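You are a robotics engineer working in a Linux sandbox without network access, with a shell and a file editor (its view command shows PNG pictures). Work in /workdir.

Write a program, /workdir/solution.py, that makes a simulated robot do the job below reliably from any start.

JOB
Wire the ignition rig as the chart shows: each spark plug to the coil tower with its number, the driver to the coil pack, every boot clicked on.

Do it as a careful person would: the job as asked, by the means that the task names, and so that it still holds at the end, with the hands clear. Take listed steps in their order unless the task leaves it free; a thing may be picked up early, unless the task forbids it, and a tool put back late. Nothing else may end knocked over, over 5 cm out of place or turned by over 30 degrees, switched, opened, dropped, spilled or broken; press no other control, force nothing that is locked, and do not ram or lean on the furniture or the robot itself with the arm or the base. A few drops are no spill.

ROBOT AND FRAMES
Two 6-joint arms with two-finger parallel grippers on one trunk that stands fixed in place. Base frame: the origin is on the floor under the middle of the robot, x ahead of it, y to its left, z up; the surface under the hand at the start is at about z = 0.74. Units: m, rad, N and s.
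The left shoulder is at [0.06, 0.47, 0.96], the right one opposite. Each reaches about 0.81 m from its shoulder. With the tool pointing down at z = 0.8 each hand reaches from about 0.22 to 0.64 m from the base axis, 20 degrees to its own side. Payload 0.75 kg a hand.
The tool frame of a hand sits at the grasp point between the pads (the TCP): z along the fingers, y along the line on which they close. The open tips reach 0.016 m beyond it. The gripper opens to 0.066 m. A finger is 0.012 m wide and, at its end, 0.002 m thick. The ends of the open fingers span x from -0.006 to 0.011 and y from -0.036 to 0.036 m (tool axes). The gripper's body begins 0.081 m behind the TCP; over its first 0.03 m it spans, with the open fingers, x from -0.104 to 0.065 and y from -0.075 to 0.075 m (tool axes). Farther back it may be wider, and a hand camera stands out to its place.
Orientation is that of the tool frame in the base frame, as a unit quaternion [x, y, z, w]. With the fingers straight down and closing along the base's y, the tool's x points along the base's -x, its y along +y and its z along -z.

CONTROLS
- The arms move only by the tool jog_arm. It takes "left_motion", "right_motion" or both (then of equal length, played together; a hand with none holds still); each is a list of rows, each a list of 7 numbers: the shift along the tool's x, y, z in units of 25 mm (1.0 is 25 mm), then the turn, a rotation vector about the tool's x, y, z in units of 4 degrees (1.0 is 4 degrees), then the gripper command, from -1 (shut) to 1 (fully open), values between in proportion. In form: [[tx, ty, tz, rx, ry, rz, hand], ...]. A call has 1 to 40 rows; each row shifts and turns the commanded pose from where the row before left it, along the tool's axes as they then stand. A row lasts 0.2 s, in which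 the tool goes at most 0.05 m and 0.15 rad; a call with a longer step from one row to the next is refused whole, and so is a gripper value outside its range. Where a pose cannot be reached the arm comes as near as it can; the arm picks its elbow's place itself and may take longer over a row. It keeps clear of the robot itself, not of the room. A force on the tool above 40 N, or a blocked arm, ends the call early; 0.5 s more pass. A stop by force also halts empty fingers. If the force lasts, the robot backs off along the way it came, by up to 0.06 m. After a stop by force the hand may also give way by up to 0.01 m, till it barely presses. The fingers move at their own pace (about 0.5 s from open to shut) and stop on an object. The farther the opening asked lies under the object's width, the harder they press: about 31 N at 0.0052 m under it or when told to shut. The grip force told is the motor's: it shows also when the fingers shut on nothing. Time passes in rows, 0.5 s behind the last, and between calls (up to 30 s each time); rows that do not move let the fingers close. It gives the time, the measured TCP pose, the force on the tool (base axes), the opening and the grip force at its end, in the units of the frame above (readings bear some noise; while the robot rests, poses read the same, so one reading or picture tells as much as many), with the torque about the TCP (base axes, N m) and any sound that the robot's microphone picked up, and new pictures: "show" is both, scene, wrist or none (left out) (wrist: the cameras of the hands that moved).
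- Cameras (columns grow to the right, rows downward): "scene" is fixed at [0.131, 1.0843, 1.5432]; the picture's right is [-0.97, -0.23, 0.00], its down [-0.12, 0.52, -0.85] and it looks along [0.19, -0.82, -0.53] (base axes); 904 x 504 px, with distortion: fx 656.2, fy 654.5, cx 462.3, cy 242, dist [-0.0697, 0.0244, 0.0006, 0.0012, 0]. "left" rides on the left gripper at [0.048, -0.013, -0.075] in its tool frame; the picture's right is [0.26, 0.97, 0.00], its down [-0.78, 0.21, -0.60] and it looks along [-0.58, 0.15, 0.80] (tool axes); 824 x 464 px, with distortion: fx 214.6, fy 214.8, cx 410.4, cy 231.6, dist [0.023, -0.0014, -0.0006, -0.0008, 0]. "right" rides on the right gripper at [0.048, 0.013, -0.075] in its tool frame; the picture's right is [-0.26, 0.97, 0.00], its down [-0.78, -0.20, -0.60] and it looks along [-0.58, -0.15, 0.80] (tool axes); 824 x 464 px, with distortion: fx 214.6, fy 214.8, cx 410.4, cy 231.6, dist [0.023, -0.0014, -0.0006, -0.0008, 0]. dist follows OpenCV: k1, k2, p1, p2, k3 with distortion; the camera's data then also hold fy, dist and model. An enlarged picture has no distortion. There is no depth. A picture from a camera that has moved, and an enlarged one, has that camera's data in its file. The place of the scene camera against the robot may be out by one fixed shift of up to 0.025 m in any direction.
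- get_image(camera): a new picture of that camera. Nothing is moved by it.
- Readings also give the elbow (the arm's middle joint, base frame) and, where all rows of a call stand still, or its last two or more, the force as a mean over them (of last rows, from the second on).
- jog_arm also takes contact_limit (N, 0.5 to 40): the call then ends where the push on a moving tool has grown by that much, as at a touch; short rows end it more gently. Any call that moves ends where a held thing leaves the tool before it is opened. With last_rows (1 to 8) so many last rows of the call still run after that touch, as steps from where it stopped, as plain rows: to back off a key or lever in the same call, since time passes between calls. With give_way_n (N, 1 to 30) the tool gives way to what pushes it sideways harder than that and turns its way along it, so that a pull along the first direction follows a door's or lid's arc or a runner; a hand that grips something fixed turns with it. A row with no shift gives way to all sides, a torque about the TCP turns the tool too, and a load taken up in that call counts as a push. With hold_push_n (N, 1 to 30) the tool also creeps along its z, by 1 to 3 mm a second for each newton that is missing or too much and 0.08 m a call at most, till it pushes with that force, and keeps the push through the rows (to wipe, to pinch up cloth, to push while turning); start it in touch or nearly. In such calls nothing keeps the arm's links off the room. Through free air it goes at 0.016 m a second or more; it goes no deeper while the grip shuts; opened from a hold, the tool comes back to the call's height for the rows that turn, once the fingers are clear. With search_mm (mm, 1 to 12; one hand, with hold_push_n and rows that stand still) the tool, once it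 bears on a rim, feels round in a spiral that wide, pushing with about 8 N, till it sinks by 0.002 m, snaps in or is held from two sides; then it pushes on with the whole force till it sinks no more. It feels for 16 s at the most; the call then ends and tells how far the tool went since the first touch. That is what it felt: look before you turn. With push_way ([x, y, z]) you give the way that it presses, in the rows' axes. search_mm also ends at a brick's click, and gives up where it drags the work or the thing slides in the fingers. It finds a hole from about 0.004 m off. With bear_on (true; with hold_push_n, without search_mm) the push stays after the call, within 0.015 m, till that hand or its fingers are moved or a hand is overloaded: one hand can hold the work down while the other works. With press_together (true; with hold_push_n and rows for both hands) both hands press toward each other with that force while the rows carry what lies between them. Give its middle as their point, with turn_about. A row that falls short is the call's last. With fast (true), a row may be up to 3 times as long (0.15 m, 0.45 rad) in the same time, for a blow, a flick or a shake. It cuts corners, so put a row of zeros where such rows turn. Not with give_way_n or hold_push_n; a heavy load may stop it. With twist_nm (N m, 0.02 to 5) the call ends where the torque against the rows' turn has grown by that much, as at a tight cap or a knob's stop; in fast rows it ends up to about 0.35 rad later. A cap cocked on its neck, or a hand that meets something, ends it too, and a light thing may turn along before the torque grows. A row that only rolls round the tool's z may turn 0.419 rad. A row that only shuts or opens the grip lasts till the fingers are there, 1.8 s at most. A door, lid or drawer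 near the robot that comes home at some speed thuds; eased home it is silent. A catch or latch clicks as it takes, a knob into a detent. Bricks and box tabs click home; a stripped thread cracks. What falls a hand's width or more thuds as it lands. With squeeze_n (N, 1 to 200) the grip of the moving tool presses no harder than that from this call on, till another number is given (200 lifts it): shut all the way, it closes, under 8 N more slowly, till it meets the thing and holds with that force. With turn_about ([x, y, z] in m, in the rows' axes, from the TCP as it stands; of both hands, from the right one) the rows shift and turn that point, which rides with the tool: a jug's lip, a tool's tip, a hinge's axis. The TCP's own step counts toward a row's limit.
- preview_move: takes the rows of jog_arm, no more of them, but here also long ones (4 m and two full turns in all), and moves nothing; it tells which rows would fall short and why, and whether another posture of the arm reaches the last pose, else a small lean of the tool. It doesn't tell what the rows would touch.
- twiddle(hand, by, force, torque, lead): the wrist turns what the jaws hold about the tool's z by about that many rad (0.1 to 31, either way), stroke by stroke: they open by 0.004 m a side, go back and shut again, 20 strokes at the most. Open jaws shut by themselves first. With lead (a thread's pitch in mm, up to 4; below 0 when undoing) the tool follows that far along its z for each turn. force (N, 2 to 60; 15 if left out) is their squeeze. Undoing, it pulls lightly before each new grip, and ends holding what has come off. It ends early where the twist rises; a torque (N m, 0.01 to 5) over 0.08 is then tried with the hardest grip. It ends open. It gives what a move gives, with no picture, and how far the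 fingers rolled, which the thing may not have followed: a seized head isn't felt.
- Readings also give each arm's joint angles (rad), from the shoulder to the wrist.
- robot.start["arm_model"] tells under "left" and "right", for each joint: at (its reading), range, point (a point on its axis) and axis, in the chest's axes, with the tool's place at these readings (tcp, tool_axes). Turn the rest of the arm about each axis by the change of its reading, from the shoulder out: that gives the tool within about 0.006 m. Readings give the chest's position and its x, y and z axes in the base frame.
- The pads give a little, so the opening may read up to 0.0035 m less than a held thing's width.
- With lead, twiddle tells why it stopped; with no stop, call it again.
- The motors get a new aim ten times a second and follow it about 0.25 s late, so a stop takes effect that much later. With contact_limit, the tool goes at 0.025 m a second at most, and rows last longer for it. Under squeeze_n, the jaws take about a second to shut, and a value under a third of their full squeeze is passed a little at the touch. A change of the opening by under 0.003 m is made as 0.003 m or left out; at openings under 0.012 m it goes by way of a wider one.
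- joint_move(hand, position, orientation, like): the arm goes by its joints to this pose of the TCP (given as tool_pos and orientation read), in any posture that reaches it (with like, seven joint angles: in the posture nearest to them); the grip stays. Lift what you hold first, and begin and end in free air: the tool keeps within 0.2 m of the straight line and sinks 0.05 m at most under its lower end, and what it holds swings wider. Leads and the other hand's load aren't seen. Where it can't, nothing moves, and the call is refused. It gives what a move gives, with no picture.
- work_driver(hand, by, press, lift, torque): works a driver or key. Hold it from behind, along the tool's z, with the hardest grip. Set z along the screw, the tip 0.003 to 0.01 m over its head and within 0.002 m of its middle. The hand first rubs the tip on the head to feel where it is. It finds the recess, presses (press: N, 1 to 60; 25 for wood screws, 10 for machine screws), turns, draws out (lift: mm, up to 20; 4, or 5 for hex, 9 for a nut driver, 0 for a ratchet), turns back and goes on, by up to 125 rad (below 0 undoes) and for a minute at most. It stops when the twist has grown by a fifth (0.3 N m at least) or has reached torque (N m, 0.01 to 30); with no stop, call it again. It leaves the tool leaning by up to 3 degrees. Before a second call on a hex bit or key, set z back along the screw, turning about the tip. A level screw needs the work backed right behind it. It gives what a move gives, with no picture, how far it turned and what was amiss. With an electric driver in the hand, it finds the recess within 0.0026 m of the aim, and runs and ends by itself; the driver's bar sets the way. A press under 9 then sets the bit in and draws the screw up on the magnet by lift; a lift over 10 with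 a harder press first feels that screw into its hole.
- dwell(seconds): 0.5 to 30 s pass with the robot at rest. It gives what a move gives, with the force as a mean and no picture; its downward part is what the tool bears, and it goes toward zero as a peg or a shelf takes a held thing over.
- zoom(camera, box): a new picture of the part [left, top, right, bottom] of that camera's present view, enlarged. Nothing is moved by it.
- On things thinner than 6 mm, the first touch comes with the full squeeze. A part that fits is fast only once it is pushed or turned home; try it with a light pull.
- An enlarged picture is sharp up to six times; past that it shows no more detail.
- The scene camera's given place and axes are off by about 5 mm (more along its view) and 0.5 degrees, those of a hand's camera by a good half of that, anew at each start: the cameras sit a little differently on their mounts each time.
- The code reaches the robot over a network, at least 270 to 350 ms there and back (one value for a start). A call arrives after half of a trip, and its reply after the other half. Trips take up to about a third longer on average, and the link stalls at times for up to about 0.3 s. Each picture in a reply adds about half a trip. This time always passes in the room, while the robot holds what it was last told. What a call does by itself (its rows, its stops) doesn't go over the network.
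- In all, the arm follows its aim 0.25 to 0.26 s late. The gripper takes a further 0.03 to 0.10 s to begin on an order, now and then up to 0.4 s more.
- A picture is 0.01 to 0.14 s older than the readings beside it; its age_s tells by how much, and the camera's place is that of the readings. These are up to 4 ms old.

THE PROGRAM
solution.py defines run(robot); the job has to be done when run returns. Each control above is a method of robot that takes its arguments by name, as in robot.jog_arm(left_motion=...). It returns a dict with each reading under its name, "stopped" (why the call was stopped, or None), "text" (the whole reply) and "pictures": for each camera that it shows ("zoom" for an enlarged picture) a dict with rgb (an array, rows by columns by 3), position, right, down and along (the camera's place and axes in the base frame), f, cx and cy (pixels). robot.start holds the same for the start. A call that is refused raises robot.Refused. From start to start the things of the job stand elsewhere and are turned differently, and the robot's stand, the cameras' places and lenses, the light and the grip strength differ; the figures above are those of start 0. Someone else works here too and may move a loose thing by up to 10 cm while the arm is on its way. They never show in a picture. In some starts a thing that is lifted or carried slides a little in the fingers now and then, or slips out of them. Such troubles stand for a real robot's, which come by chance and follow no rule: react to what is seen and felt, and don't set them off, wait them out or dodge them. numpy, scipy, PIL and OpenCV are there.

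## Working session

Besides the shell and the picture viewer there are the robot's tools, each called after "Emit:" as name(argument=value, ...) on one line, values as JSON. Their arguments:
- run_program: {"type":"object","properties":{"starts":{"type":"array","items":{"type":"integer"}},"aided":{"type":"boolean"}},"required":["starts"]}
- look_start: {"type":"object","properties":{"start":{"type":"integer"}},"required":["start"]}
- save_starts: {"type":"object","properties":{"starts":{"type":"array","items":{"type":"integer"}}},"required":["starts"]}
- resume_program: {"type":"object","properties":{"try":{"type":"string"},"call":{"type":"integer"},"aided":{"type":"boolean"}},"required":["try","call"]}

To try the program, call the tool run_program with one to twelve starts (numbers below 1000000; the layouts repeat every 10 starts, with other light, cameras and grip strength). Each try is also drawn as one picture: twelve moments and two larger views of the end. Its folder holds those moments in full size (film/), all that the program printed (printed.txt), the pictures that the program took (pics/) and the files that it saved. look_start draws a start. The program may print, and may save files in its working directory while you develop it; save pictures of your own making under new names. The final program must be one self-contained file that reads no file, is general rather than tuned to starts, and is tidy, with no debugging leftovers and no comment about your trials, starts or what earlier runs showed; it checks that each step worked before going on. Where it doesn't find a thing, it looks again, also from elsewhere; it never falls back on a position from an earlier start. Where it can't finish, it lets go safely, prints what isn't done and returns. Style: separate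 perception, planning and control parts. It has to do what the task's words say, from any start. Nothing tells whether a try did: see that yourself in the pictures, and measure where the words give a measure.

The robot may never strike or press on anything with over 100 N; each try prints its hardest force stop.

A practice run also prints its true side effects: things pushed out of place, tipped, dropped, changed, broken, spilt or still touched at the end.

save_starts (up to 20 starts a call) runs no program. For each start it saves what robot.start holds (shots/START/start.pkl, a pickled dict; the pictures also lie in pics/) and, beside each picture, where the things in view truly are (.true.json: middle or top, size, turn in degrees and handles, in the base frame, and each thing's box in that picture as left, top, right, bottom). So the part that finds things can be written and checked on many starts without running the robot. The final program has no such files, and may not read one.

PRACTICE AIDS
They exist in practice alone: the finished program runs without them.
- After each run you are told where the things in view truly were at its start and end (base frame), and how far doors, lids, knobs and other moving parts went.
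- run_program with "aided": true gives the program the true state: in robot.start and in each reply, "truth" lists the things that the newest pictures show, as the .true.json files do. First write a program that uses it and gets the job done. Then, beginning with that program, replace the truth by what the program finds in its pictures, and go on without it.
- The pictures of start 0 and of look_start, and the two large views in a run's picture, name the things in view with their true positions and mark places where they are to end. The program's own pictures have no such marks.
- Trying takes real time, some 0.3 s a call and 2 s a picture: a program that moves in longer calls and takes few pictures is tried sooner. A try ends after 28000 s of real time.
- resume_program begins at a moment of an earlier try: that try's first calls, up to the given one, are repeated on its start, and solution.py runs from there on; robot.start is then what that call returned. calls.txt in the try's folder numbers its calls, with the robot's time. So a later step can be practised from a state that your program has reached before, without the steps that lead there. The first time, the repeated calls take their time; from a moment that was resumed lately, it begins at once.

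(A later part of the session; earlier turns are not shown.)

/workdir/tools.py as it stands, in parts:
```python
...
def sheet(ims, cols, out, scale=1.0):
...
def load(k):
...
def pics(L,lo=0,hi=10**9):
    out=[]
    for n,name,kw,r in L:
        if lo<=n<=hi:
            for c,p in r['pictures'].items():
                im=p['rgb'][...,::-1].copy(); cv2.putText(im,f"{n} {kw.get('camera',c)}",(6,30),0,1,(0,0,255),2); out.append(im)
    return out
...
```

Emit:
run_program(starts=[20,22,23,24,25,26,27,28,29], aided=true)

```text
start 20: the program ran to its end; ended at 719 s after 507 calls; force stops 0; side effects: spark lead1 a on the floor; spark lead1 b on the floor; picture: runs/010_start20/film.png
truly, at the start (base frame, m): blue lead middle [0.249, -0.032, 0.745]; blue lead boot middle [0.27, 0.241, 0.749], turned -4.0 degrees; blue lead boot middle [0.228, -0.304, 0.749], turned 175.0 degrees; blue lead middle [0.386, -0.098, 0.745]; blue lead boot middle [0.432, 0.171, 0.75], turned 176.0 degrees; blue lead boot middle [0.351, -0.369, 0.749], turned -6.0 degrees; blue lead middle [0.372, 0.072, 0.745]; blue lead boot middle [0.391, 0.344, 0.749], turned -4.0 degrees; blue lead boot middle [0.353, -0.201, 0.749], turned 176.0 degrees; blue lead middle [0.426, 0.074, 0.745]; blue lead boot middle [0.435, 0.348, 0.749], turned -2.0 degrees; blue lead boot middle [0.413, -0.199, 0.749], turned 171.0 degrees; yellow lead middle [0.445, -0.148, 0.746]; yellow lead boot middle [0.442, 0.015, 0.751], turned -179.0 degrees; yellow lead boot middle [0.45, -0.311, 0.751], turned -179.0 degrees
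truly, at the end (base frame, m): blue lead middle [-0.063, 0.353, 0.005]; blue lead boot middle [-0.334, 0.356, 0.009], turned 95.0 degrees; blue lead middle [0.348, 0.02, 0.768]; blue lead boot middle [0.487, 0.091, 0.792], turned 90.0 degrees; blue lead boot middle [0.487, -0.052, 0.792], turned -89.0 degrees; blue lead middle [0.381, 0.044, 0.763]; blue lead boot middle [0.486, 0.229, 0.791], turned 64.0 degrees; blue lead boot middle [0.487, -0.136, 0.792], turned -177.0 degrees; blue lead middle [0.359, 0.034, 0.764]; blue lead boot middle [0.486, 0.16, 0.791], turned 49.0 degrees; blue lead boot middle [0.487, -0.094, 0.792], turned 124.0 degrees; yellow lead middle [0.445, -0.148, 0.746]; yellow lead boot middle [0.442, 0.015, 0.751], turned 179.0 degrees; yellow lead boot middle [0.45, -0.311, 0.751], turned -179.0 degrees
Trying again: a blue boot is no longer where it was.
Trying again: a move was cut short: stopped in row 3 (right hand): the held thing left the tool; the commanded pose is now the measured one.
Trying again: the other end of a lead was not made out.
Trying again: no free blue boot was found.
Trying again: no free blue boot was found.
Trying again: no free blue boot was found.
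Stopped because no free blue boot was found. Not done: spark plug 1 from the left, coil tower 1 from the left, the coil pack's input, the driver.

start 22: the program ran to its end; ended at 834 s after 588 calls; force stops 0; side effects: none; picture: runs/010_start22/film.png
truly, at the start (base frame, m): blue lead middle [0.265, -0.033, 0.745]; blue lead boot middle [0.264, 0.24, 0.749], turned 0.0 degrees; blue lead boot middle [0.267, -0.306, 0.749], turned 180.0 degrees; blue lead middle [0.314, 0.089, 0.745]; blue lead boot middle [0.319, 0.362, 0.749], turned -1.0 degrees; blue lead boot middle [0.308, -0.184, 0.749], turned 179.0 degrees; blue lead middle [0.347, 0.017, 0.745]; blue lead boot middle [0.347, 0.289, 0.749], turned 0.0 degrees; blue lead boot middle [0.347, -0.257, 0.749], turned -180.0 degrees; blue lead middle [0.466, 0.098, 0.745]; blue lead boot middle [0.467, 0.372, 0.749], turned 0.0 degrees; blue lead boot middle [0.466, -0.174, 0.749], turned 180.0 degrees; yellow lead middle [0.438, -0.143, 0.746]; yellow lead boot middle [0.442, 0.019, 0.751], turned 179.0 degrees; yellow lead boot middle [0.434, -0.307, 0.751], turned 179.0 degrees
truly, at the end (base frame, m): blue lead middle [0.379, 0.052, 0.776]; blue lead boot middle [0.486, 0.229, 0.792], turned 88.0 degrees; blue lead boot middle [0.486, -0.135, 0.792], turned 172.0 degrees; blue lead middle [0.364, 0.059, 0.77]; blue lead boot middle [0.487, 0.16, 0.792], turned 24.0 degrees; blue lead boot middle [0.486, -0.094, 0.791], turned -128.0 degrees; blue lead middle [0.366, 0.128, 0.766]; blue lead boot middle [0.486, 0.299, 0.791], turned 87.0 degrees; blue lead boot middle [0.487, -0.01, 0.792], turned -166.0 degrees; blue lead middle [0.365, 0.06, 0.765]; blue lead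 boot middle [0.486, 0.091, 0.791], turned 78.0 degrees; blue lead boot middle [0.487, -0.052, 0.792], turned 94.0 degrees; yellow lead middle [0.403, -0.25, 0.781]; yellow lead boot middle [0.487, -0.184, 0.792], turned -88.0 degrees; yellow lead boot middle [0.487, -0.31, 0.792], turned -91.0 degrees
The rig is wired: all ten boots clicked on and were seen to sit home.

start 23: the program ran to its end; ended at 966 s after 681 calls; force stops 1, the hardest at 40 N; side effects: none; picture: runs/010_start23/film.png
truly, at the start (base frame, m): blue lead middle [0.384, -0.051, 0.745]; blue lead boot middle [0.418, 0.221, 0.749], turned -6.0 degrees; blue lead boot middle [0.353, -0.322, 0.749], turned 173.0 degrees; blue lead middle [0.287, -0.001, 0.745]; blue lead boot middle [0.307, 0.271, 0.749], turned -5.0 degrees; blue lead boot middle [0.265, -0.273, 0.749], turned 176.0 degrees; blue lead middle [0.331, 0.103, 0.745]; blue lead boot middle [0.318, 0.375, 0.749], turned 6.0 degrees; blue lead boot middle [0.314, -0.169, 0.749], turned 172.0 degrees; blue lead middle [0.415, 0.037, 0.745]; blue lead boot middle [0.443, 0.309, 0.749], turned -6.0 degrees; blue lead boot middle [0.386, -0.234, 0.749], turned 173.0 degrees; yellow lead middle [0.455, -0.047, 0.746]; yellow lead boot middle [0.432, 0.114, 0.751], turned -173.0 degrees; yellow lead boot middle [0.478, -0.209, 0.751], turned -172.0 degrees
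truly, at the end (base frame, m): blue lead middle [0.366, 0.123, 0.774]; blue lead boot middle [0.486, 0.141, 0.792], turned -90.0 degrees; blue lead boot middle [0.487, -0.002, 0.791], turned -98.0 degrees; blue lead middle [0.365, 0.118, 0.779]; blue lead boot middle [0.486, 0.21, 0.793], turned 110.0 degrees; blue lead boot middle [0.486, -0.043, 0.791], turned -97.0 degrees; blue lead middle [0.367, 0.181, 0.765]; blue lead boot middle [0.487, 0.35, 0.792], turned 89.0 degrees; blue lead boot middle [0.485, 0.04, 0.791], turned -92.0 degrees; blue lead middle [0.38, 0.098, 0.761]; blue lead boot middle [0.486, 0.279, 0.791], turned 87.0 degrees; blue lead boot middle [0.486, -0.085, 0.79], turned -149.0 degrees; yellow lead middle [0.402, -0.2, 0.778]; yellow lead boot middle [0.486, -0.134, 0.791], turned -78.0 degrees; yellow lead boot middle [0.486, -0.26, 0.792], turned -97.0 degrees
Trying again: the boot slipped in the left hand.
The rig is wired: all ten boots clicked on and were seen to sit home.

start 24: the program ran to its end; ended at 585 s after 341 calls; force stops 0; side effects: none; picture: runs/010_start24/film.png
truly, at the start (base frame, m): blue lead middle [0.313, -0.002, 0.745]; blue lead boot middle [0.31, 0.272, 0.749], turned 1.0 degrees; blue lead boot middle [0.316, -0.274, 0.749], turned -180.0 degrees; blue lead middle [0.371, 0.026, 0.745]; blue lead boot middle [0.346, 0.298, 0.749], turned 5.0 degrees; blue lead boot middle [0.394, -0.246, 0.749], turned -175.0 degrees; blue lead middle [0.461, 0.2, 0.745]; blue lead boot middle [0.392, 0.464, 0.749], turned 15.0 degrees; blue lead boot middle [0.53, -0.064, 0.749], turned 15.0 degrees; blue lead middle [0.464, -0.08, 0.745]; blue lead boot middle [0.44, 0.192, 0.749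], turned 5.0 degrees; blue lead boot middle [0.489, -0.352, 0.749], turned -175.0 degrees; yellow lead middle [0.54, -0.068, 0.752]; yellow lead boot middle [0.547, 0.095, 0.751], turned 172.0 degrees; yellow lead boot middle [0.549, -0.231, 0.751], turned 8.0 degrees
truly, at the end (base frame, m): blue lead middle [0.313, -0.002, 0.745]; blue lead boot middle [0.31, 0.272, 0.749], turned 1.0 degrees; blue lead boot middle [0.316, -0.274, 0.749], turned -179.0 degrees; blue lead middle [0.371, 0.026, 0.745]; blue lead boot middle [0.346, 0.298, 0.749], turned 5.0 degrees; blue lead boot middle [0.393, -0.246, 0.749], turned -176.0 degrees; blue lead middle [0.4, 0.07, 0.765]; blue lead boot middle [0.537, 0.14, 0.791], turned 21.0 degrees; blue lead boot middle [0.535, -0.004, 0.789], turned -119.0 degrees; blue lead middle [0.463, -0.08, 0.745]; blue lead boot middle [0.427, 0.191, 0.749], turned 11.0 degrees; blue lead boot middle [0.489, -0.352, 0.749], turned -175.0 degrees; yellow lead middle [0.541, -0.089, 0.748]; yellow lead boot middle [0.521, 0.073, 0.752], turned -175.0 degrees; yellow lead boot middle [0.556, -0.251, 0.753], turned 9.0 degrees
Trying again: the boot slipped in the right hand.
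Trying again: the boot slipped in the right hand.
Trying again: the boot slipped in the right hand.
Trying again: the boot slipped in the right hand.
Trying again: the boot slipped in the right hand.
Trying again: the boot slipped in the right hand.
Stopped because the boot slipped in the right hand. Not done: spark plug 1 from the left, spark plug 2 from the left, spark plug 3 from the left, coil tower 1 from the left, coil tower 2 from the left, coil tower 3 from the left, coil tower 4 from the left, the coil pack's input, the driver.

start 25: the program ran to its end; ended at 884 s after 487 calls; force stops 0; side effects: none; picture: runs/010_start25/film.png
truly, at the start (base frame, m): blue lead middle [0.264, 0.061, 0.745]; blue lead boot middle [0.276, 0.334, 0.749], turned -2.0 degrees; blue lead boot middle [0.252, -0.211, 0.749], turned 170.0 degrees; blue lead middle [0.307, -0.05, 0.745]; blue lead boot middle [0.297, 0.223, 0.749], turned 2.0 degrees; blue lead boot middle [0.315, -0.323, 0.749], turned -178.0 degrees; blue lead middle [0.381, 0.111, 0.747]; blue lead boot middle [0.45, 0.373, 0.749], turned -2.0 degrees; blue lead boot middle [0.261, -0.132, 0.757], turned 65.0 degrees; blue lead middle [0.351, 0.044, 0.745]; blue lead boot middle [0.332, 0.315, 0.749], turned 0.0 degrees; blue lead boot middle [0.419, -0.218, 0.749], turned -159.0 degrees; yellow lead middle [0.456, -0.056, 0.746]; yellow lead boot middle [0.451, 0.107, 0.751], turned -179.0 degrees; yellow lead boot middle [0.459, -0.219, 0.751], turned -179.0 degrees
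truly, at the end (base frame, m): blue lead middle [0.249, 0.069, 0.745]; blue lead boot middle [0.275, 0.34, 0.749], turned -12.0 degrees; blue lead boot middle [0.252, -0.204, 0.749], turned -177.0 degrees; blue lead middle [0.348, 0.068, 0.766]; blue lead boot middle [0.486, 0.141, 0.791], turned 71.0 degrees; blue lead boot middle [0.486, -0.003, 0.791], turned -96.0 degrees; blue lead middle [0.359, 0.273, 0.747]; blue lead boot middle [0.425, 0.535, 0.751], turned -147.0 degrees; blue lead boot middle [0.227, 0.04, 0.752], turned -50.0 degrees; blue lead middle [0.36, 0.086, 0.763]; blue lead boot middle [0.486, 0.21, 0.791], turned 79.0 degrees; blue lead boot middle [0.487, -0.044, 0.792], turned -99.0 degrees; yellow lead middle [0.456, -0.056, 0.746]; yellow lead boot middle [0.451, 0.107, 0.751], turned -179.0 degrees; yellow lead boot middle [0.459, -0.219, 0.751], turned -179.0 degrees
Trying again: a blue boot is no longer where it was.
Trying again: a blue boot is no longer where it was.
Trying again: a blue boot could not be taken.
Trying again: a blue boot could not be taken.
Trying again: the left arm does not reach.
Trying again: the left arm does not reach.
Stopped because the left arm does not reach. Not done: spark plug 1 from the left, spark plug 2 from the left, coil tower 1 from the left, coil tower 4 from the left, the coil pack's input, the driver.

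start 26: the program ran to its end; ended at 879 s after 623 calls; force stops 0; side effects: none; picture: runs/010_start26/film.png
truly, at the start (base frame, m): blue lead middle [0.294, 0.009, 0.745]; blue lead boot middle [0.293, 0.283, 0.749], turned 0.0 degrees; blue lead boot middle [0.295, -0.263, 0.749], turned 180.0 degrees; blue lead middle [0.342, -0.071, 0.745]; blue lead boot middle [0.335, 0.202, 0.749], turned 1.0 degrees; blue lead boot middle [0.348, -0.344, 0.749], turned -179.0 degrees; blue lead middle [0.478, -0.038, 0.745]; blue lead boot middle [0.5, 0.234, 0.749], turned -5.0 degrees; blue lead boot middle [0.466, -0.311, 0.749], turned 179.0 degrees; blue lead middle [0.401, 0.049, 0.745]; blue lead boot middle [0.381, 0.321, 0.749], turned 6.0 degrees; blue lead boot middle [0.392, -0.223, 0.749], turned 170.0 degrees; yellow lead middle [0.522, -0.136, 0.746]; yellow lead boot middle [0.522, 0.027, 0.751], turned 180.0 degrees; yellow lead boot middle [0.521, -0.299, 0.751], turned -180.0 degrees
truly, at the end (base frame, m): blue lead middle [0.431, 0.102, 0.774]; blue lead boot middle [0.537, 0.28, 0.792], turned 43.0 degrees; blue lead boot middle [0.536, -0.085, 0.791], turned -117.0 degrees; blue lead middle [0.415, 0.112, 0.764]; blue lead boot middle [0.536, 0.211, 0.791], turned 58.0 degrees; blue lead boot middle [0.536, -0.043, 0.791], turned -98.0 degrees; blue lead middle [0.416, 0.11, 0.765]; blue lead boot middle [0.536, 0.142, 0.791], turned 79.0 degrees; blue lead boot middle [0.536, -0.002, 0.791], turned -99.0 degrees; blue lead middle [0.416, 0.185, 0.763]; blue lead boot middle [0.536, 0.349, 0.791], turned 82.0 degrees; blue lead boot middle [0.536, 0.041, 0.79], turned -105.0 degrees; yellow lead middle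 [0.453, -0.2, 0.78]; yellow lead boot middle [0.536, -0.134, 0.792], turned 85.0 degrees; yellow lead boot middle [0.536, -0.26, 0.792], turned 109.0 degrees
The rig is wired: all ten boots clicked on and were seen to sit home.

start 27: the program ran to its end; ended at 970 s after 666 calls; force stops 0; side effects: none; picture: runs/010_start27/film.png
truly, at the start (base frame, m): blue lead middle [0.299, -0.158, 0.745]; blue lead boot middle [0.29, 0.115, 0.749], turned 2.0 degrees; blue lead boot middle [0.309, -0.431, 0.749], turned -178.0 degrees; blue lead middle [0.373, -0.154, 0.745]; blue lead boot middle [0.374, 0.12, 0.749], turned 0.0 degrees; blue lead boot middle [0.374, -0.427, 0.749], turned -177.0 degrees; blue lead middle [0.442, 0.065, 0.747]; blue lead boot middle [0.438, 0.331, 0.749], turned -11.0 degrees; blue lead boot middle [0.529, -0.188, 0.751], turned -98.0 degrees; blue lead middle [0.47, -0.071, 0.745]; blue lead boot middle [0.465, 0.201, 0.749], turned -4.0 degrees; blue lead boot middle [0.521, -0.337, 0.749], turned -162.0 degrees; yellow lead middle [0.496, -0.099, 0.746]; yellow lead boot middle [0.481, 0.063, 0.751], turned -179.0 degrees; yellow lead boot middle [0.517, -0.261, 0.751], turned -171.0 degrees
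truly, at the end (base frame, m): blue lead middle [0.407, -0.023, 0.771]; blue lead boot middle [0.536, 0.109, 0.793], turned -124.0 degrees; blue lead boot middle [0.537, -0.144, 0.792], turned -145.0 degrees; blue lead middle [0.428, -0.01, 0.765]; blue lead boot middle [0.536, 0.178, 0.791], turned -65.0 degrees; blue lead boot middle [0.537, -0.186, 0.792], turned -179.0 degrees; blue lead middle [0.401, -0.019, 0.764]; blue lead boot middle [0.536, 0.041, 0.791], turned -88.0 degrees; blue lead boot middle [0.536, -0.103, 0.791], turned -123.0 degrees; blue lead middle [0.415, 0.093, 0.774]; blue lead boot middle [0.537, 0.249, 0.792], turned 90.0 degrees; blue lead boot middle [0.536, -0.06, 0.791], turned -169.0 degrees; yellow lead middle [0.453, -0.3, 0.781]; yellow lead boot middle [0.537, -0.234, 0.792], turned -85.0 degrees; yellow lead boot middle [0.537, -0.36, 0.792], turned -137.0 degrees
The rig is wired: all ten boots clicked on and were seen to sit home.

start 28: the program ran to its end; ended at 61 s after 29 calls; force stops 0; side effects: none; picture: runs/010_start28/film.png
truly, at the start (base frame, m): blue lead middle [0.256, 0.061, 0.745]; blue lead boot middle [0.258, 0.335, 0.749], turned 0.0 degrees; blue lead boot middle [0.255, -0.211, 0.749], turned 179.0 degrees; blue lead middle [0.41, -0.194, 0.745]; blue lead boot middle [0.436, 0.078, 0.751], turned -173.0 degrees; blue lead boot middle [0.388, -0.466, 0.749], turned 174.0 degrees; blue lead middle [0.351, 0.005, 0.745]; blue lead boot middle [0.328, 0.277, 0.749], turned 5.0 degrees; blue lead boot middle [0.374, -0.267, 0.749], turned -175.0 degrees; blue lead middle [0.437, 0.003, 0.745]; blue lead boot middle [0.402, 0.273, 0.749], turned 3.0 degrees; blue lead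 boot middle [0.481, -0.266, 0.749], turned -174.0 degrees; yellow lead middle [0.472, -0.133, 0.759]; yellow lead boot middle [0.506, 0.019, 0.802], turned 38.0 degrees; yellow lead boot middle [0.448, -0.292, 0.751], turned 168.0 degrees
truly, at the end (base frame, m): blue lead middle [0.256, 0.061, 0.745]; blue lead boot middle [0.258, 0.335, 0.749], turned 0.0 degrees; blue lead boot middle [0.255, -0.211, 0.749], turned 179.0 degrees; blue lead middle [0.41, -0.194, 0.745]; blue lead boot middle [0.436, 0.078, 0.751], turned -173.0 degrees; blue lead boot middle [0.388, -0.466, 0.749], turned 174.0 degrees; blue lead middle [0.351, 0.005, 0.745]; blue lead boot middle [0.328, 0.277, 0.749], turned 5.0 degrees; blue lead boot middle [0.374, -0.267, 0.749], turned -175.0 degrees; blue lead middle [0.437, 0.003, 0.745]; blue lead boot middle [0.402, 0.273, 0.749], turned 3.0 degrees; blue lead boot middle [0.481, -0.266, 0.749], turned -174.0 degrees; yellow lead middle [0.472, -0.133, 0.759]; yellow lead boot middle [0.506, 0.019, 0.802], turned 38.0 degrees; yellow lead boot middle [0.448, -0.292, 0.751], turned 168.0 degrees
Stopped because the left arm does not reach. Not done: spark plug 1 from the left, spark plug 2 from the left, spark plug 3 from the left, spark plug 4 from the left, coil tower 1 from the left, coil tower 2 from the left, coil tower 3 from the left, coil tower 4 from the left, the coil pack's input, the driver.

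start 29: the program ran to its end; ended at 862 s after 593 calls; force stops 0; side effects: none; picture: runs/010_start29/film.png
truly, at the start (base frame, m): blue lead middle [0.248, 0.078, 0.745]; blue lead boot middle [0.243, 0.351, 0.749], turned 1.0 degrees; blue lead boot middle [0.254, -0.195, 0.749], turned -179.0 degrees; blue lead middle [0.298, 0.08, 0.745]; blue lead boot middle [0.299, 0.354, 0.749], turned 0.0 degrees; blue lead boot middle [0.297, -0.192, 0.749], turned 180.0 degrees; blue lead middle [0.343, 0.071, 0.745]; blue lead boot middle [0.347, 0.344, 0.749], turned -1.0 degrees; blue lead boot middle [0.339, -0.202, 0.749], turned 179.0 degrees; blue lead middle [0.413, 0.077, 0.745]; blue lead boot middle [0.444, 0.349, 0.749], turned -6.0 degrees; blue lead boot middle [0.383, -0.194, 0.749], turned 173.0 degrees; yellow lead middle [0.473, -0.046, 0.746]; yellow lead boot middle [0.46, 0.116, 0.751], turned -175.0 degrees; yellow lead boot middle [0.486, -0.209, 0.751], turned -175.0 degrees
truly, at the end (base frame, m): blue lead middle [0.377, 0.098, 0.776]; blue lead boot middle [0.487, 0.279, 0.792], turned -65.0 degrees; blue lead boot middle [0.486, -0.086, 0.792], turned -95.0 degrees; blue lead middle [0.365, 0.196, 0.772]; blue lead boot middle [0.487, 0.35, 0.791], turned 84.0 degrees; blue lead boot middle [0.486, 0.04, 0.792], turned -91.0 degrees; blue lead middle [0.357, 0.085, 0.768]; blue lead boot middle [0.487, 0.21, 0.791], turned 77.0 degrees; blue lead boot middle [0.486, -0.044, 0.792], turned -95.0 degrees; blue lead middle [0.352, 0.071, 0.763]; blue lead boot middle [0.487, 0.141, 0.791], turned 48.0 degrees; blue lead boot middle [0.487, -0.002, 0.792], turned -93.0 degrees; yellow lead middle [0.403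, -0.2, 0.781]; yellow lead boot middle [0.487, -0.134, 0.792], turned -83.0 degrees; yellow lead boot middle [0.487, -0.26, 0.792], turned -92.0 degrees
The rig is wired: all ten boots clicked on and were seen to sit home.
```

```bash
cd /workdir && cat > tr.sh <<'E'
#!/bin/sh
# tr.sh run start [from [to]] : condensed trace
f=$(ls -d /workdir/runs/$(printf %03d $1)_start$2)/trace.txt
awk -v a=${3:-0} -v b=${4:-99999} '/^[0-9]/{n=$1} n>=a && n<=b' $f | grep -v '~' | cut -c1-${W:-140}
E
chmod +x tr.sh; grep -n 'FAILED\|STOP\|BIGLAG\|HEARD [^s]' runs/010_start20/trace.txt | cut -c1-160
```

```text
265:296       FAILED a blue boot is no longer where it was
270:303     send -> BIGLAG right [  6.8   5.9  62.7 -15.4 -53.8   6.8] [ 0.6  0.   1.2 -0.   1.8  0.3] [-9.6 -5.4 -7.4]
279:306     send -> BIGLAG right [  4.4 -25.3  77.6  -4.2 -40.9  -1.8] [ 0.7 -0.   1.2  0.   2.   0.4] [10.8  7.   8.1]
280:308     send -> BIGLAG right [  7.5   0.1  68.1 -13.7 -50.2   5.4] [ 0.6  0.   1.2 -0.   1.8  0.3] [-5.1 -2.7 -2.1]
296:312      send -> BIGLAG right [ -6.7  67.7  10.7  -8.9 -38.6   9.3] [ 0.9  0.3  2.3 -0.2  1.1  2.6] [-0.2  3.7  4.4]
298:315      send -> BIGLAG right [ -1.8  62.9   1.3 -11.9 -36.8  17.2] [ 0.8  0.4  2.3 -0.2  1.   2.6] [-6.  -4.9  5.2]
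299:316      send -> BIGLAG right [ -4.1  62.9   3.8 -14.  -42.   13.8] [ 0.9  0.4  2.3 -0.2  1.   2.7] [-3.6 -5.9  4. ]
300:317      send -> BIGLAG right [ -4.6  72.6   3.3 -10.6 -53.9  19.5] [ 0.9  0.4  2.3 -0.2  1.   2.7] [-5.5 -4.   5.5]
301:318      send -> BIGLAG right [ -5.5  71.2   4.6 -10.7 -55.3  19.6] [ 0.9  0.4  2.3 -0.2  1.   2.7] [-4.8 -4.2  5.8]
302:319      send -> BIGLAG right [ -5.   71.4   5.7 -11.4 -53.8  20.1] [ 0.9  0.4  2.3 -0.2  1.   2.7] [-1.8 -0.2 10.1]
306:321      send -> STOP stopped in row 3 (right hand): the held thing left the tool; the commanded pose is now the measured one
307:321      FAILED a move was cut short: stopped in row 3 (right hand): the held thing left the tool; the commanded pose is now the measured one
359:358    FAILED the other end of a lead was not made out
361:360    HEARD thud, thud
467:475   FAILED no free blue boot was found
479:485   FAILED no free blue boot was found
491:495   FAILED no free blue boot was found
503:505   FAILED no free blue boot was found
```

View /workdir/runs/010_start20/film.png

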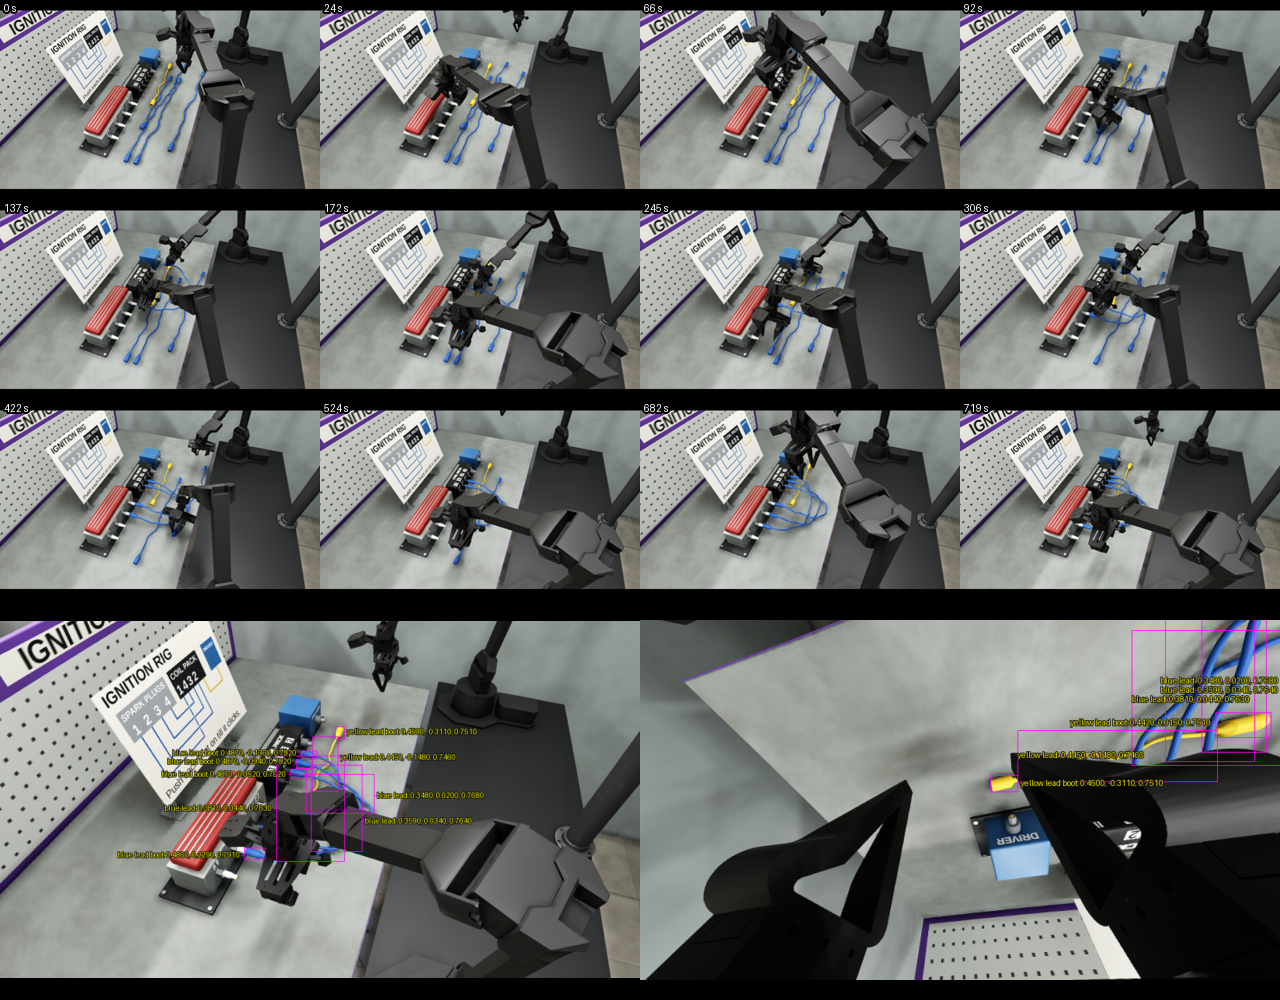

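```bash
cd /workdir && ./tr.sh 10 20 250 366 | grep -v 'BIGLAG'
```

```text
250    see_post -> <b [ 14.7 -83.7   1.2] [57  0  0] 0.99>
252  begin_plug_lead [[0 4] [1 7]]
258   survey -> 
          <b [-101.9  376.1  -40.8] [ 5 57  0] 0.98> None
          <b [-221.8  273.9  -40.8] [ 4 57  0] 0.85> None
          <b [ 14.1 169.1   0. ] [57 -2  2] 0.99> 2
          <b [ 16.5 100.7   0. ] [57 -2 -1] 0.97> 3
          <y [-53.2  48.4 -38.7] [ 0 57  0] 0.98> None
          <b [ 15.8 -42.8   0. ] [57  1 -1] 0.99> 5
          <b [ 16.  -85.2   0. ] [57  0  0] 0.99> 6
          <b [-141.2 -213.8  -40.8] [ -4 -57   0] 0.88> None
          <b [-266.8 -316.8  -40.8] [ -5 -57   0] 0.98> None
          <y [ -43.3 -323.4  -38.7] [  3 -57   0] 0.97> None
258   take left <b [-221.8  273.9  -40.8] [ 4 57  0] 0.85>
258    grasp left <b [-221.8  273.9  -40.8] [ 4 57  0] 0.85> .. [] 0.0220
258     choose_grip -> [G(30,0,0.0,16,0) 0.0098]
260     look_at_boot -> [<b [-220.8  275.8  -40.9] [ 5 57  0] 0.97> ]
260     choose_grip -> [G(30,0,0.0,16,0) 0.0067]
263     look_at_boot -> [<b [-221.6  275.7  -40.8] [ 5 57  0] 0.97> ]
267    grasp -> True
268    feel_and_see_held -> True <b [-14.1  -0.4  18.4] [-50   0  28] 0.86> w=0.0178
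268   take_other_end left
272    survey -> 
          <b [ 16.6 100.8   0. ] [57 -1 -2] 0.98> 3
          <y [-51.4  47.7 -38.7] [ 0 57  0] 0.84> None
          <b [ 17.3 -41.1   0. ] [57  1  0] 0.86> 5
          <b [ 17.3 -83.3   0. ] [57  0  0] 0.86> 6
          <b [-141.2 -213.7  -40.8] [ -4 -57   0] 0.85> None
          <b [-266.9 -316.8  -40.8] [ -5 -57   0] 0.98> None
          <y [ -43.1 -323.5  -38.7] [  4 -57   0] 0.98> None
277    survey -> 
          <b [ 16.2 100.6   0. ] [57 -2 -1] 0.99> 3
          <y [-52.   47.7 -38.7] [ 0 57  0] 0.85> None
          <b [ 16.9 -41.1   0. ] [57  1  0] 0.87> 5
          <b [ 16.9 -83.2   0. ] [57  0  0] 0.86> 6
          <b [-141.5 -214.4  -40.8] [ -3 -57   0] 0.85> None
          <b [-264.2 -282.   -40.8] [ -4 -57   0] 0.96> None
          <y [ -42.9 -323.9  -38.7] [  3 -57   0] 0.97> None
277    follower [<b [-266.9 -316.8  -40.8] [ -5 -57   0] 0.98> <b [-141.2 -213.7  -40.8] [ -4 -57   0] 0.85>] [<b [-264.2 -282.   -40.8] [ -
277    follower -> <b [-264.2 -282.   -40.8] [ -4 -57   0] 0.96>
277    take right <b [-264.2 -282.   -40.8] [ -4 -57   0] 0.96>
277     grasp right <b [-264.2 -282.   -40.8] [ -4 -57   0] 0.96> .. [] 0.0220
277      choose_grip -> [G(30,-8,0.0,16,0) 0.1281]
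279      look_at_boot -> [<b [-265.1 -281.7  -40.8] [ -5 -57  -1] 0.90> ]
279      choose_grip -> [G(30,-8,0.0,16,0) 0.1281]
282      look_at_boot -> [<b [-265.1 -281.8  -41.2] [ -4 -57   0] 0.92> ]
287     grasp -> True
288     feel_and_see_held -> True <b [-33.3  -3.2  63.7] [-32  -2  47] 0.75> w=0.0161
288     lay_down right left
294     lay_down -> <b [-226.8 -364.1  -40.8] [  1 -57   0] 1.00>
294     grasp right <b [-226.8 -364.1  -40.8] [  1 -57   0] 1.00> .. [] 0.0350
294      choose_grip -> [G(30,0,0.0,16,0) 0.0564]
296       FAILED a blue boot is no longer where it was
296  recover
298   feel_and_see_held -> True <b [-14.4  -0.4  18.8] [-50   0  28] 0.89> w=0.0178
300  begin_plug_lead [[0 4] [1 7]]
300   take_other_end left
304    survey -> 
          <b [ 16.5 100.8   0. ] [57 -3  0] 0.98> 3
          <y [-51.7  47.6 -38.7] [ 0 57  0] 0.86> None
          <b [ 16.9 -41.1   0. ] [57  2  0] 0.88> 5
          <b [ 16.8 -83.2   0. ] [57  1 -1] 0.86> 6
          <b [-141.7 -214.2  -40.8] [ -4 -57   0] 0.85> None
          <y [ -43.1 -323.7  -38.7] [  3 -57   0] 0.96> None
          <b [-268.9 -381.1  -40.8] [  3 -57   0] 0.98> None
309    survey -> 
          <b [ 16.3 100.6   0. ] [57 -2 -1] 0.98> 3
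          <y [-51.7  47.4 -38.7] [ 0 57  0] 0.87> None
          <b [ 17.  -41.3   0. ] [57  2  0] 0.88> 5
          <b [ 17.1 -83.4   0. ] [57  0  0] 0.99> 6
          <b [-141.6 -214.1  -40.8] [ -4 -57   0] 0.89> None
          <y [ -43.  -323.5  -38.7] [  3 -57   0] 0.97> None
          <b [-272.  -349.8  -40.8] [ -4 -57   0] 0.97> None
309    follower [<b [-268.9 -381.1  -40.8] [  3 -57   0] 0.98> <b [-141.7 -214.2  -40.8] [ -4 -57   0] 0.85>] [<b [-272.  -349.8  -40.8] [ -
309    follower -> <b [-272.  -349.8  -40.8] [ -4 -57   0] 0.97>
309    take right <b [-272.  -349.8  -40.8] [ -4 -57   0] 0.97>
309     grasp right <b [-272.  -349.8  -40.8] [ -4 -57   0] 0.97> .. [] 0.0220
309      choose_grip -> [G(30,-8,0.0,16,0) 0.1281]
311      look_at_boot -> [<b [-272.7 -349.9  -40.8] [ -4 -57  -1] 0.90> ]
311      choose_grip -> [G(30,-8,0.0,16,0) 0.1281]
314      look_at_boot -> [<b [-273.4 -350.2  -40.9] [ -3 -57   0] 0.94> ]
319     grasp -> True
319     feel_and_see_held -> False <b [-14.3  -0.   19.6] [-50   0  29] 0.94> w=0.0139
319     lay_down right left
321      send -> STOP stopped in row 3 (right hand): the held thing left the tool; the commanded pose is now the measured one
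321      FAILED a move was cut short: stopped in row 3 (right hand): the held thing left the tool; the commanded pose is now the measured on
321  recover
323   feel_and_see_held -> True <b [-15.   -0.3  17.9] [-51   0  25] 0.90> w=0.0176
324   feel_and_see_held -> False <b [-14.3  -0.   19.6] [-50   0  29] 0.94> w=0.0
328  begin_plug_lead [[0 4] [1 7]]
328   take_other_end left
332    survey -> 
          <b [ 16.2 100.6   0. ] [57 -1 -1] 0.98> 3
          <y [-51.9  47.4 -38.7] [ 0 57  0] 0.85> None
          <b [ 17.  -41.3   0. ] [57  1  0] 0.99> 5
          <b [ 16.9 -83.4   0. ] [57  0  0] 0.88> 6
          <b [-141.9 -214.   -40.8] [ -4 -57   0] 0.93> None
          <y [ -43.2 -323.6  -38.7] [  3 -57   0] 0.98> None
337    survey -> 
          <b [ 16.1 100.8   0. ] [57 -1 -2] 0.98> 3
          <y [-51.8  47.7 -38.7] [ 0 57  0] 0.85> None
          <b [ 16.9 -41.1   0. ] [57  1  0] 0.86> 5
          <b [ 17.1 -83.2   0. ] [57  0  0] 0.88> 6
          <b [-141.5 -213.6  -40.8] [ -4 -57   0] 0.84> None
          <y [ -43.2 -323.5  -38.7] [  3 -57   0] 0.97> None
337    follower [<b [-141.9 -214.   -40.8] [ -4 -57   0] 0.93>] [<b [-141.5 -213.6  -40.8] [ -4 -57   0] 0.84>] <b [-218.1  207.5  -24.2] [ 
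337    follower -> None
342    survey -> 
          <b [ 16.3 101.2   0. ] [57 -1 -1] 0.97> 3
          <y [-51.7  47.9 -38.7] [ 0 57  0] 0.85> None
          <b [ 17.1 -40.8   0. ] [57  2  0] 0.88> 5
          <b [ 17.2 -83.1   0. ] [57  0  0] 0.88> 6
          <b [-141.3 -213.6  -40.8] [ -4 -57   0] 0.86> None
          <y [ -43.2 -323.6  -38.7] [  4 -57   0] 0.97> None
342    follower [<b [-141.5 -213.6  -40.8] [ -4 -57   0] 0.84>] [<b [-141.3 -213.6  -40.8] [ -4 -57   0] 0.86>] <b [-215.8  242.4   -8.5] [ 
342    follower -> None
347    survey -> 
          <b [ 16.3 100.7   0. ] [57 -2 -1] 0.99> 3
          <y [-51.9  47.5 -38.7] [ 0 57  0] 0.86> None
          <b [ 17.1 -41.1   0. ] [57  1  0] 0.87> 5
          <b [ 17.1 -83.3   0. ] [57  0  0] 0.88> 6
          <b [-141.3 -213.7  -40.8] [ -4 -57   0] 0.89> None
          <y [ -43.2 -323.5  -38.7] [  3 -57   0] 0.97> None
347    follower [<b [-141.3 -213.6  -40.8] [ -4 -57   0] 0.86>] [<b [-141.3 -213.7  -40.8] [ -4 -57   0] 0.89>] <b [-212.4  277.7    6.1] [ 
347    follower -> None
352    survey -> 
          <b [ 16.4 100.8   0. ] [57 -2 -1] 0.99> 3
          <y [-52.2  15.  -38.7] [ -2 -57   0] 0.85> None
          <b [ 17.  -41.1   0. ] [57  1  0] 0.88> 5
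          <b [ 17.1 -83.2   0. ] [57  0  0] 0.87> 6
          <b [-141.7 -214.   -40.8] [ -3 -57   0] 0.85> None
          <y [ -43.1 -323.5  -38.7] [  3 -57   0] 0.96> None
352    follower [<b [-141.3 -213.7  -40.8] [ -4 -57   0] 0.89>] [<b [-141.7 -214.   -40.8] [ -3 -57   0] 0.85>] <b [-210.4  312.3   20.5] [ 
352    follower -> None
352    put_away left
352     lay_down left .. None
358     lay_down -> <b [-197.7  312.2  -40.8] [ 8 57  0] 1.00>
358    FAILED the other end of a lead was not made out
358  recover
360    HEARD thud, thud
362  begin_plug_lead [[0 4] [1 7]]
```

```bash
cd /workdir && cat > pv.py <<'E'
import sys
from tools import *
L=load(sys.argv[1]); ns=[int(a) for a in sys.argv[2].split(',')]
ims=pics(L,ns[0],ns[1]) if len(ns)==2 else sum([pics(L,n,n) for n in ns],[])
cols=int(sys.argv[3]) if len(sys.argv)>3 else 3
ims=[cv2.resize(i,(1500//cols,int(1500/cols*i.shape[0]/i.shape[1])),interpolation=cv2.INTER_AREA) for i in ims]
sheet(ims,cols,'view/a.jpg'); print(len(ims))
E
python pv.py 10:20 276,324 4
```

```text
13
```

View /workdir/view/a.jpg

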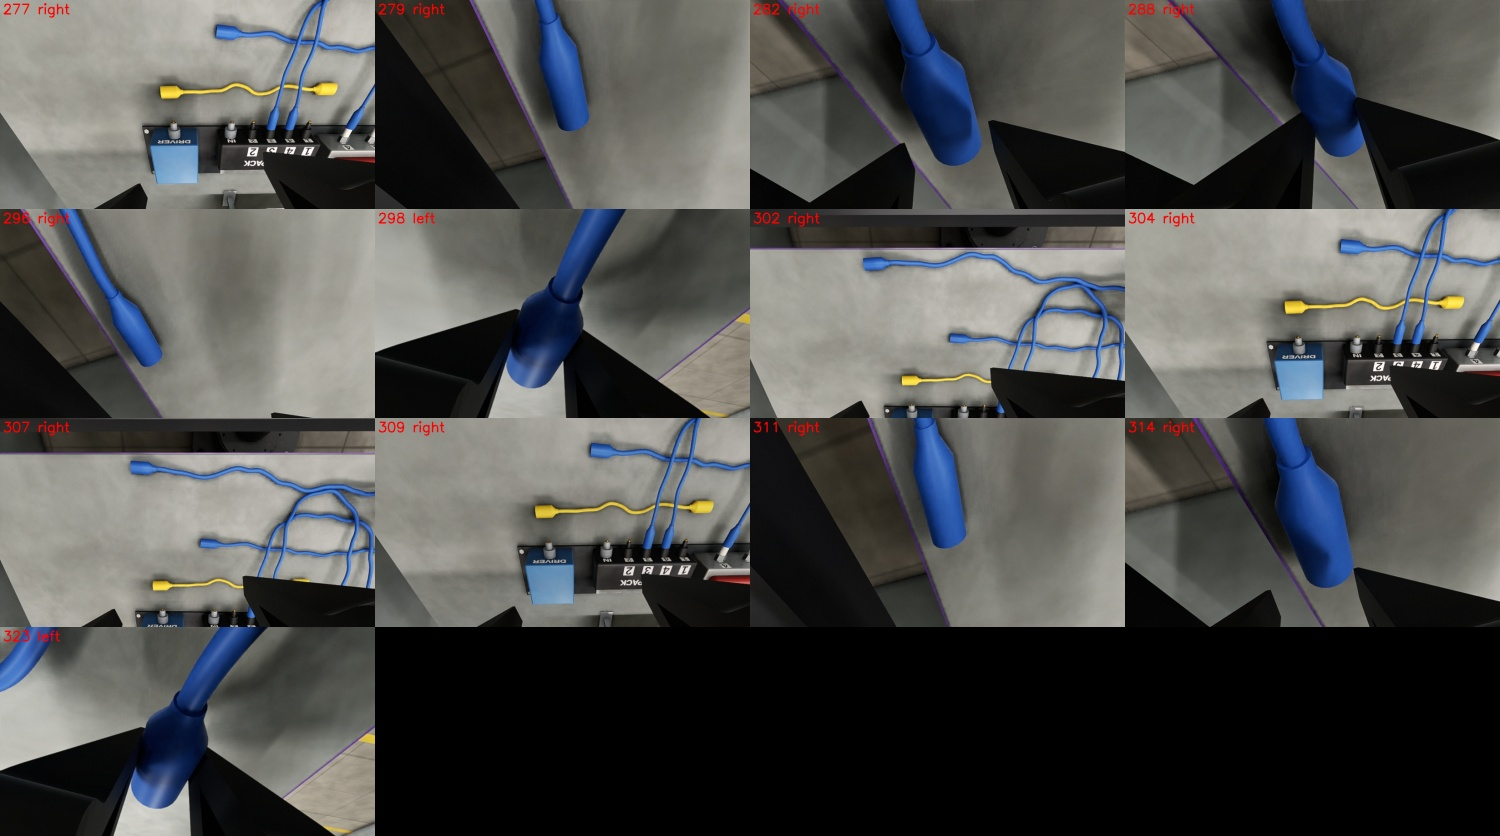

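```bash
cd /workdir && cat > t21.py <<'E'
from tools import *
import re,collections
L=load('10:20')
for n,name,kw,r in L:
    if 278<=n<=296 and name=='jog_arm': print(n,{k:len(v) for k,v in kw.items()},r['right_tool_pos'],r['right_joint angles'],r['right_wrist_force'],r['stopped'],r['text'].split('time_s')[0][:300].replace('\n',' '))
print(L[286][3]['text'][-700:]); print(L[286][3].keys())
C=collections.Counter()
for s in (20,22,23,24,25,26,27,28,29):
    for n,name,kw,r in load(f'10:{s}'):
        if name=='jog_arm':
            t=re.sub(r'[-\d.]+','#',r['text'].split('time_s')[0]); C[t]+=1
            if C[t]<12 and len(t)>40: print(s,n,r['text'].split('time_s')[0].strip()[:260])
print(C)
E
python t21.py
```

```text
278 {'right_motion': 21} [0.2378, -0.2699, 0.8674] [0.948, 0.272, 0.0, 2.005, -0.141, 1.395, 2.634] [2.2, 1.5, 4.1] None 
280 {'right_motion': 6} [0.2361, -0.2717, 0.7903] [0.948, 0.456, 0.0, 2.053, -0.148, 1.162, 2.677] [1.2, 3.5, 4.0] None 
281 {'right_motion': 4} [0.2343, -0.2703, 0.7793] [0.955, 0.48, 0.0, 2.058, -0.148, 1.124, 2.681] [1.3, 0.2, 5.0] None 
283 {'right_motion': 3} [0.2364, -0.2654, 0.775] [0.956, 0.499, 0.0, 2.04, -0.147, 1.119, 2.69] [-3.5, -7.1, 4.9] None 
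284 {'right_motion': 4} [0.2339, -0.2677, 0.7704] [0.958, 0.506, 0.0, 2.051, -0.145, 1.101, 2.691] [2.3, 2.6, 3.8] None 
285 {'right_motion': 4} [0.2336, -0.268, 0.7702] [0.958, 0.508, 0.0, 2.053, -0.145, 1.1, 2.691] [1.7, 1.1, 4.1] None 
286 {'right_motion': 3} [0.2333, -0.2686, 0.7703] [0.958, 0.508, 0.0, 2.054, -0.145, 1.101, 2.691] [1.7, 2.3, 3.5] None 
287 {'right_motion': 3} [0.2331, -0.2688, 0.7701] [0.958, 0.508, 0.0, 2.054, -0.145, 1.101, 2.691] [0.3, -2.1, 4.8] None 
289 {'left_motion': 7} [0.233, -0.2689, 0.77] [0.958, 0.51, 0.0, 2.054, -0.145, 1.103, 2.691] [-0.1, -1.0, 4.9] None 
290 {'right_motion': 11} [0.2701, -0.3005, 0.7949] [0.976, 0.684, 0.0, 1.864, -0.407, 1.517, 2.653] [-5.6, -8.0, 4.6] None 
291 {'right_motion': 6} [0.2677, -0.3019, 0.7693] [0.981, 0.752, 0.0, 1.854, -0.41, 1.468, 2.677] [-5.4, -10.2, 10.5] None 
292 {'right_motion': 1} [0.2677, -0.3022, 0.771] [0.981, 0.75, 0.0, 1.854, -0.41, 1.473, 2.676] [2.1, 2.0, -6.9] None 
293 {'right_motion': 3} [0.2674, -0.302, 0.7717] [0.981, 0.75, 0.0, 1.854, -0.408, 1.477, 2.67] [-1.6, -3.0, 0.0] None 
294 {'right_motion': 9} [0.274, -0.2997, 0.8763] [0.97, 0.478, 0.0, 1.866, -0.415, 1.693, 2.56] [2.3, 2.9, -6.4] None 
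295 {'right_motion': 6} [0.264, -0.3503, 0.8742] [0.812, 0.084, 0.0, 2.246, -0.354, 1.239, 2.588] [6.5, 7.8, -3.3] None 
1, 0.466, 0.0, 2.084, -0.403, 1.051, 2.707]
left_elbow: [0.1709, 0.318, 1.201]
right_tool_pos: [0.2333, -0.2686, 0.7703]
right_orientation: [0.703, 0.661, -0.235, 0.118]
right_wrist_force: [1.7, 2.3, 3.5]
right_torque: [-0.08, 0.0, 0.03]
right_grip_width: 0.0257
right_gripper_force: 0.0
right_joint angles: [0.958, 0.508, 0.0, 2.054, -0.145, 1.101, 2.691]
right_elbow: [0.174, -0.3079, 1.1929]
right hand out of reach, approached as far as the arm can: row 3 (row 3: the arm would meet the robot's body; short by 0.003 m and 0.0 rad)
right joints allow a turn about the tool's z of: [0.0, -2.443]
chest position: [0.0001, 0.0001, 0.96]
chest axes: [[1.0, 0.0, 0.0], [0.0, 1.0, 0.0], [0.0, 0.0, 1.0]]
dict_keys(['stopped', 'text', 'time_s', 'left_tool_pos', 'left_orientation', 'left_wrist_force', 'left_torque', 'left_grip_width', 'left_gripper_force', 'left_joint angles', 'left_elbow', 'right_tool_pos', 'right_orientation', 'right_wrist_force', 'right_torque', 'right_grip_width', 'right_gripper_force', 'right_joint angles', 'right_elbow', 'right hand out of reach, approached as far as the arm can', "right joints allow a turn about the tool's z of", 'chest position', 'chest axes', 'truth', 'pictures'])
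Counter({'': 3418})
```

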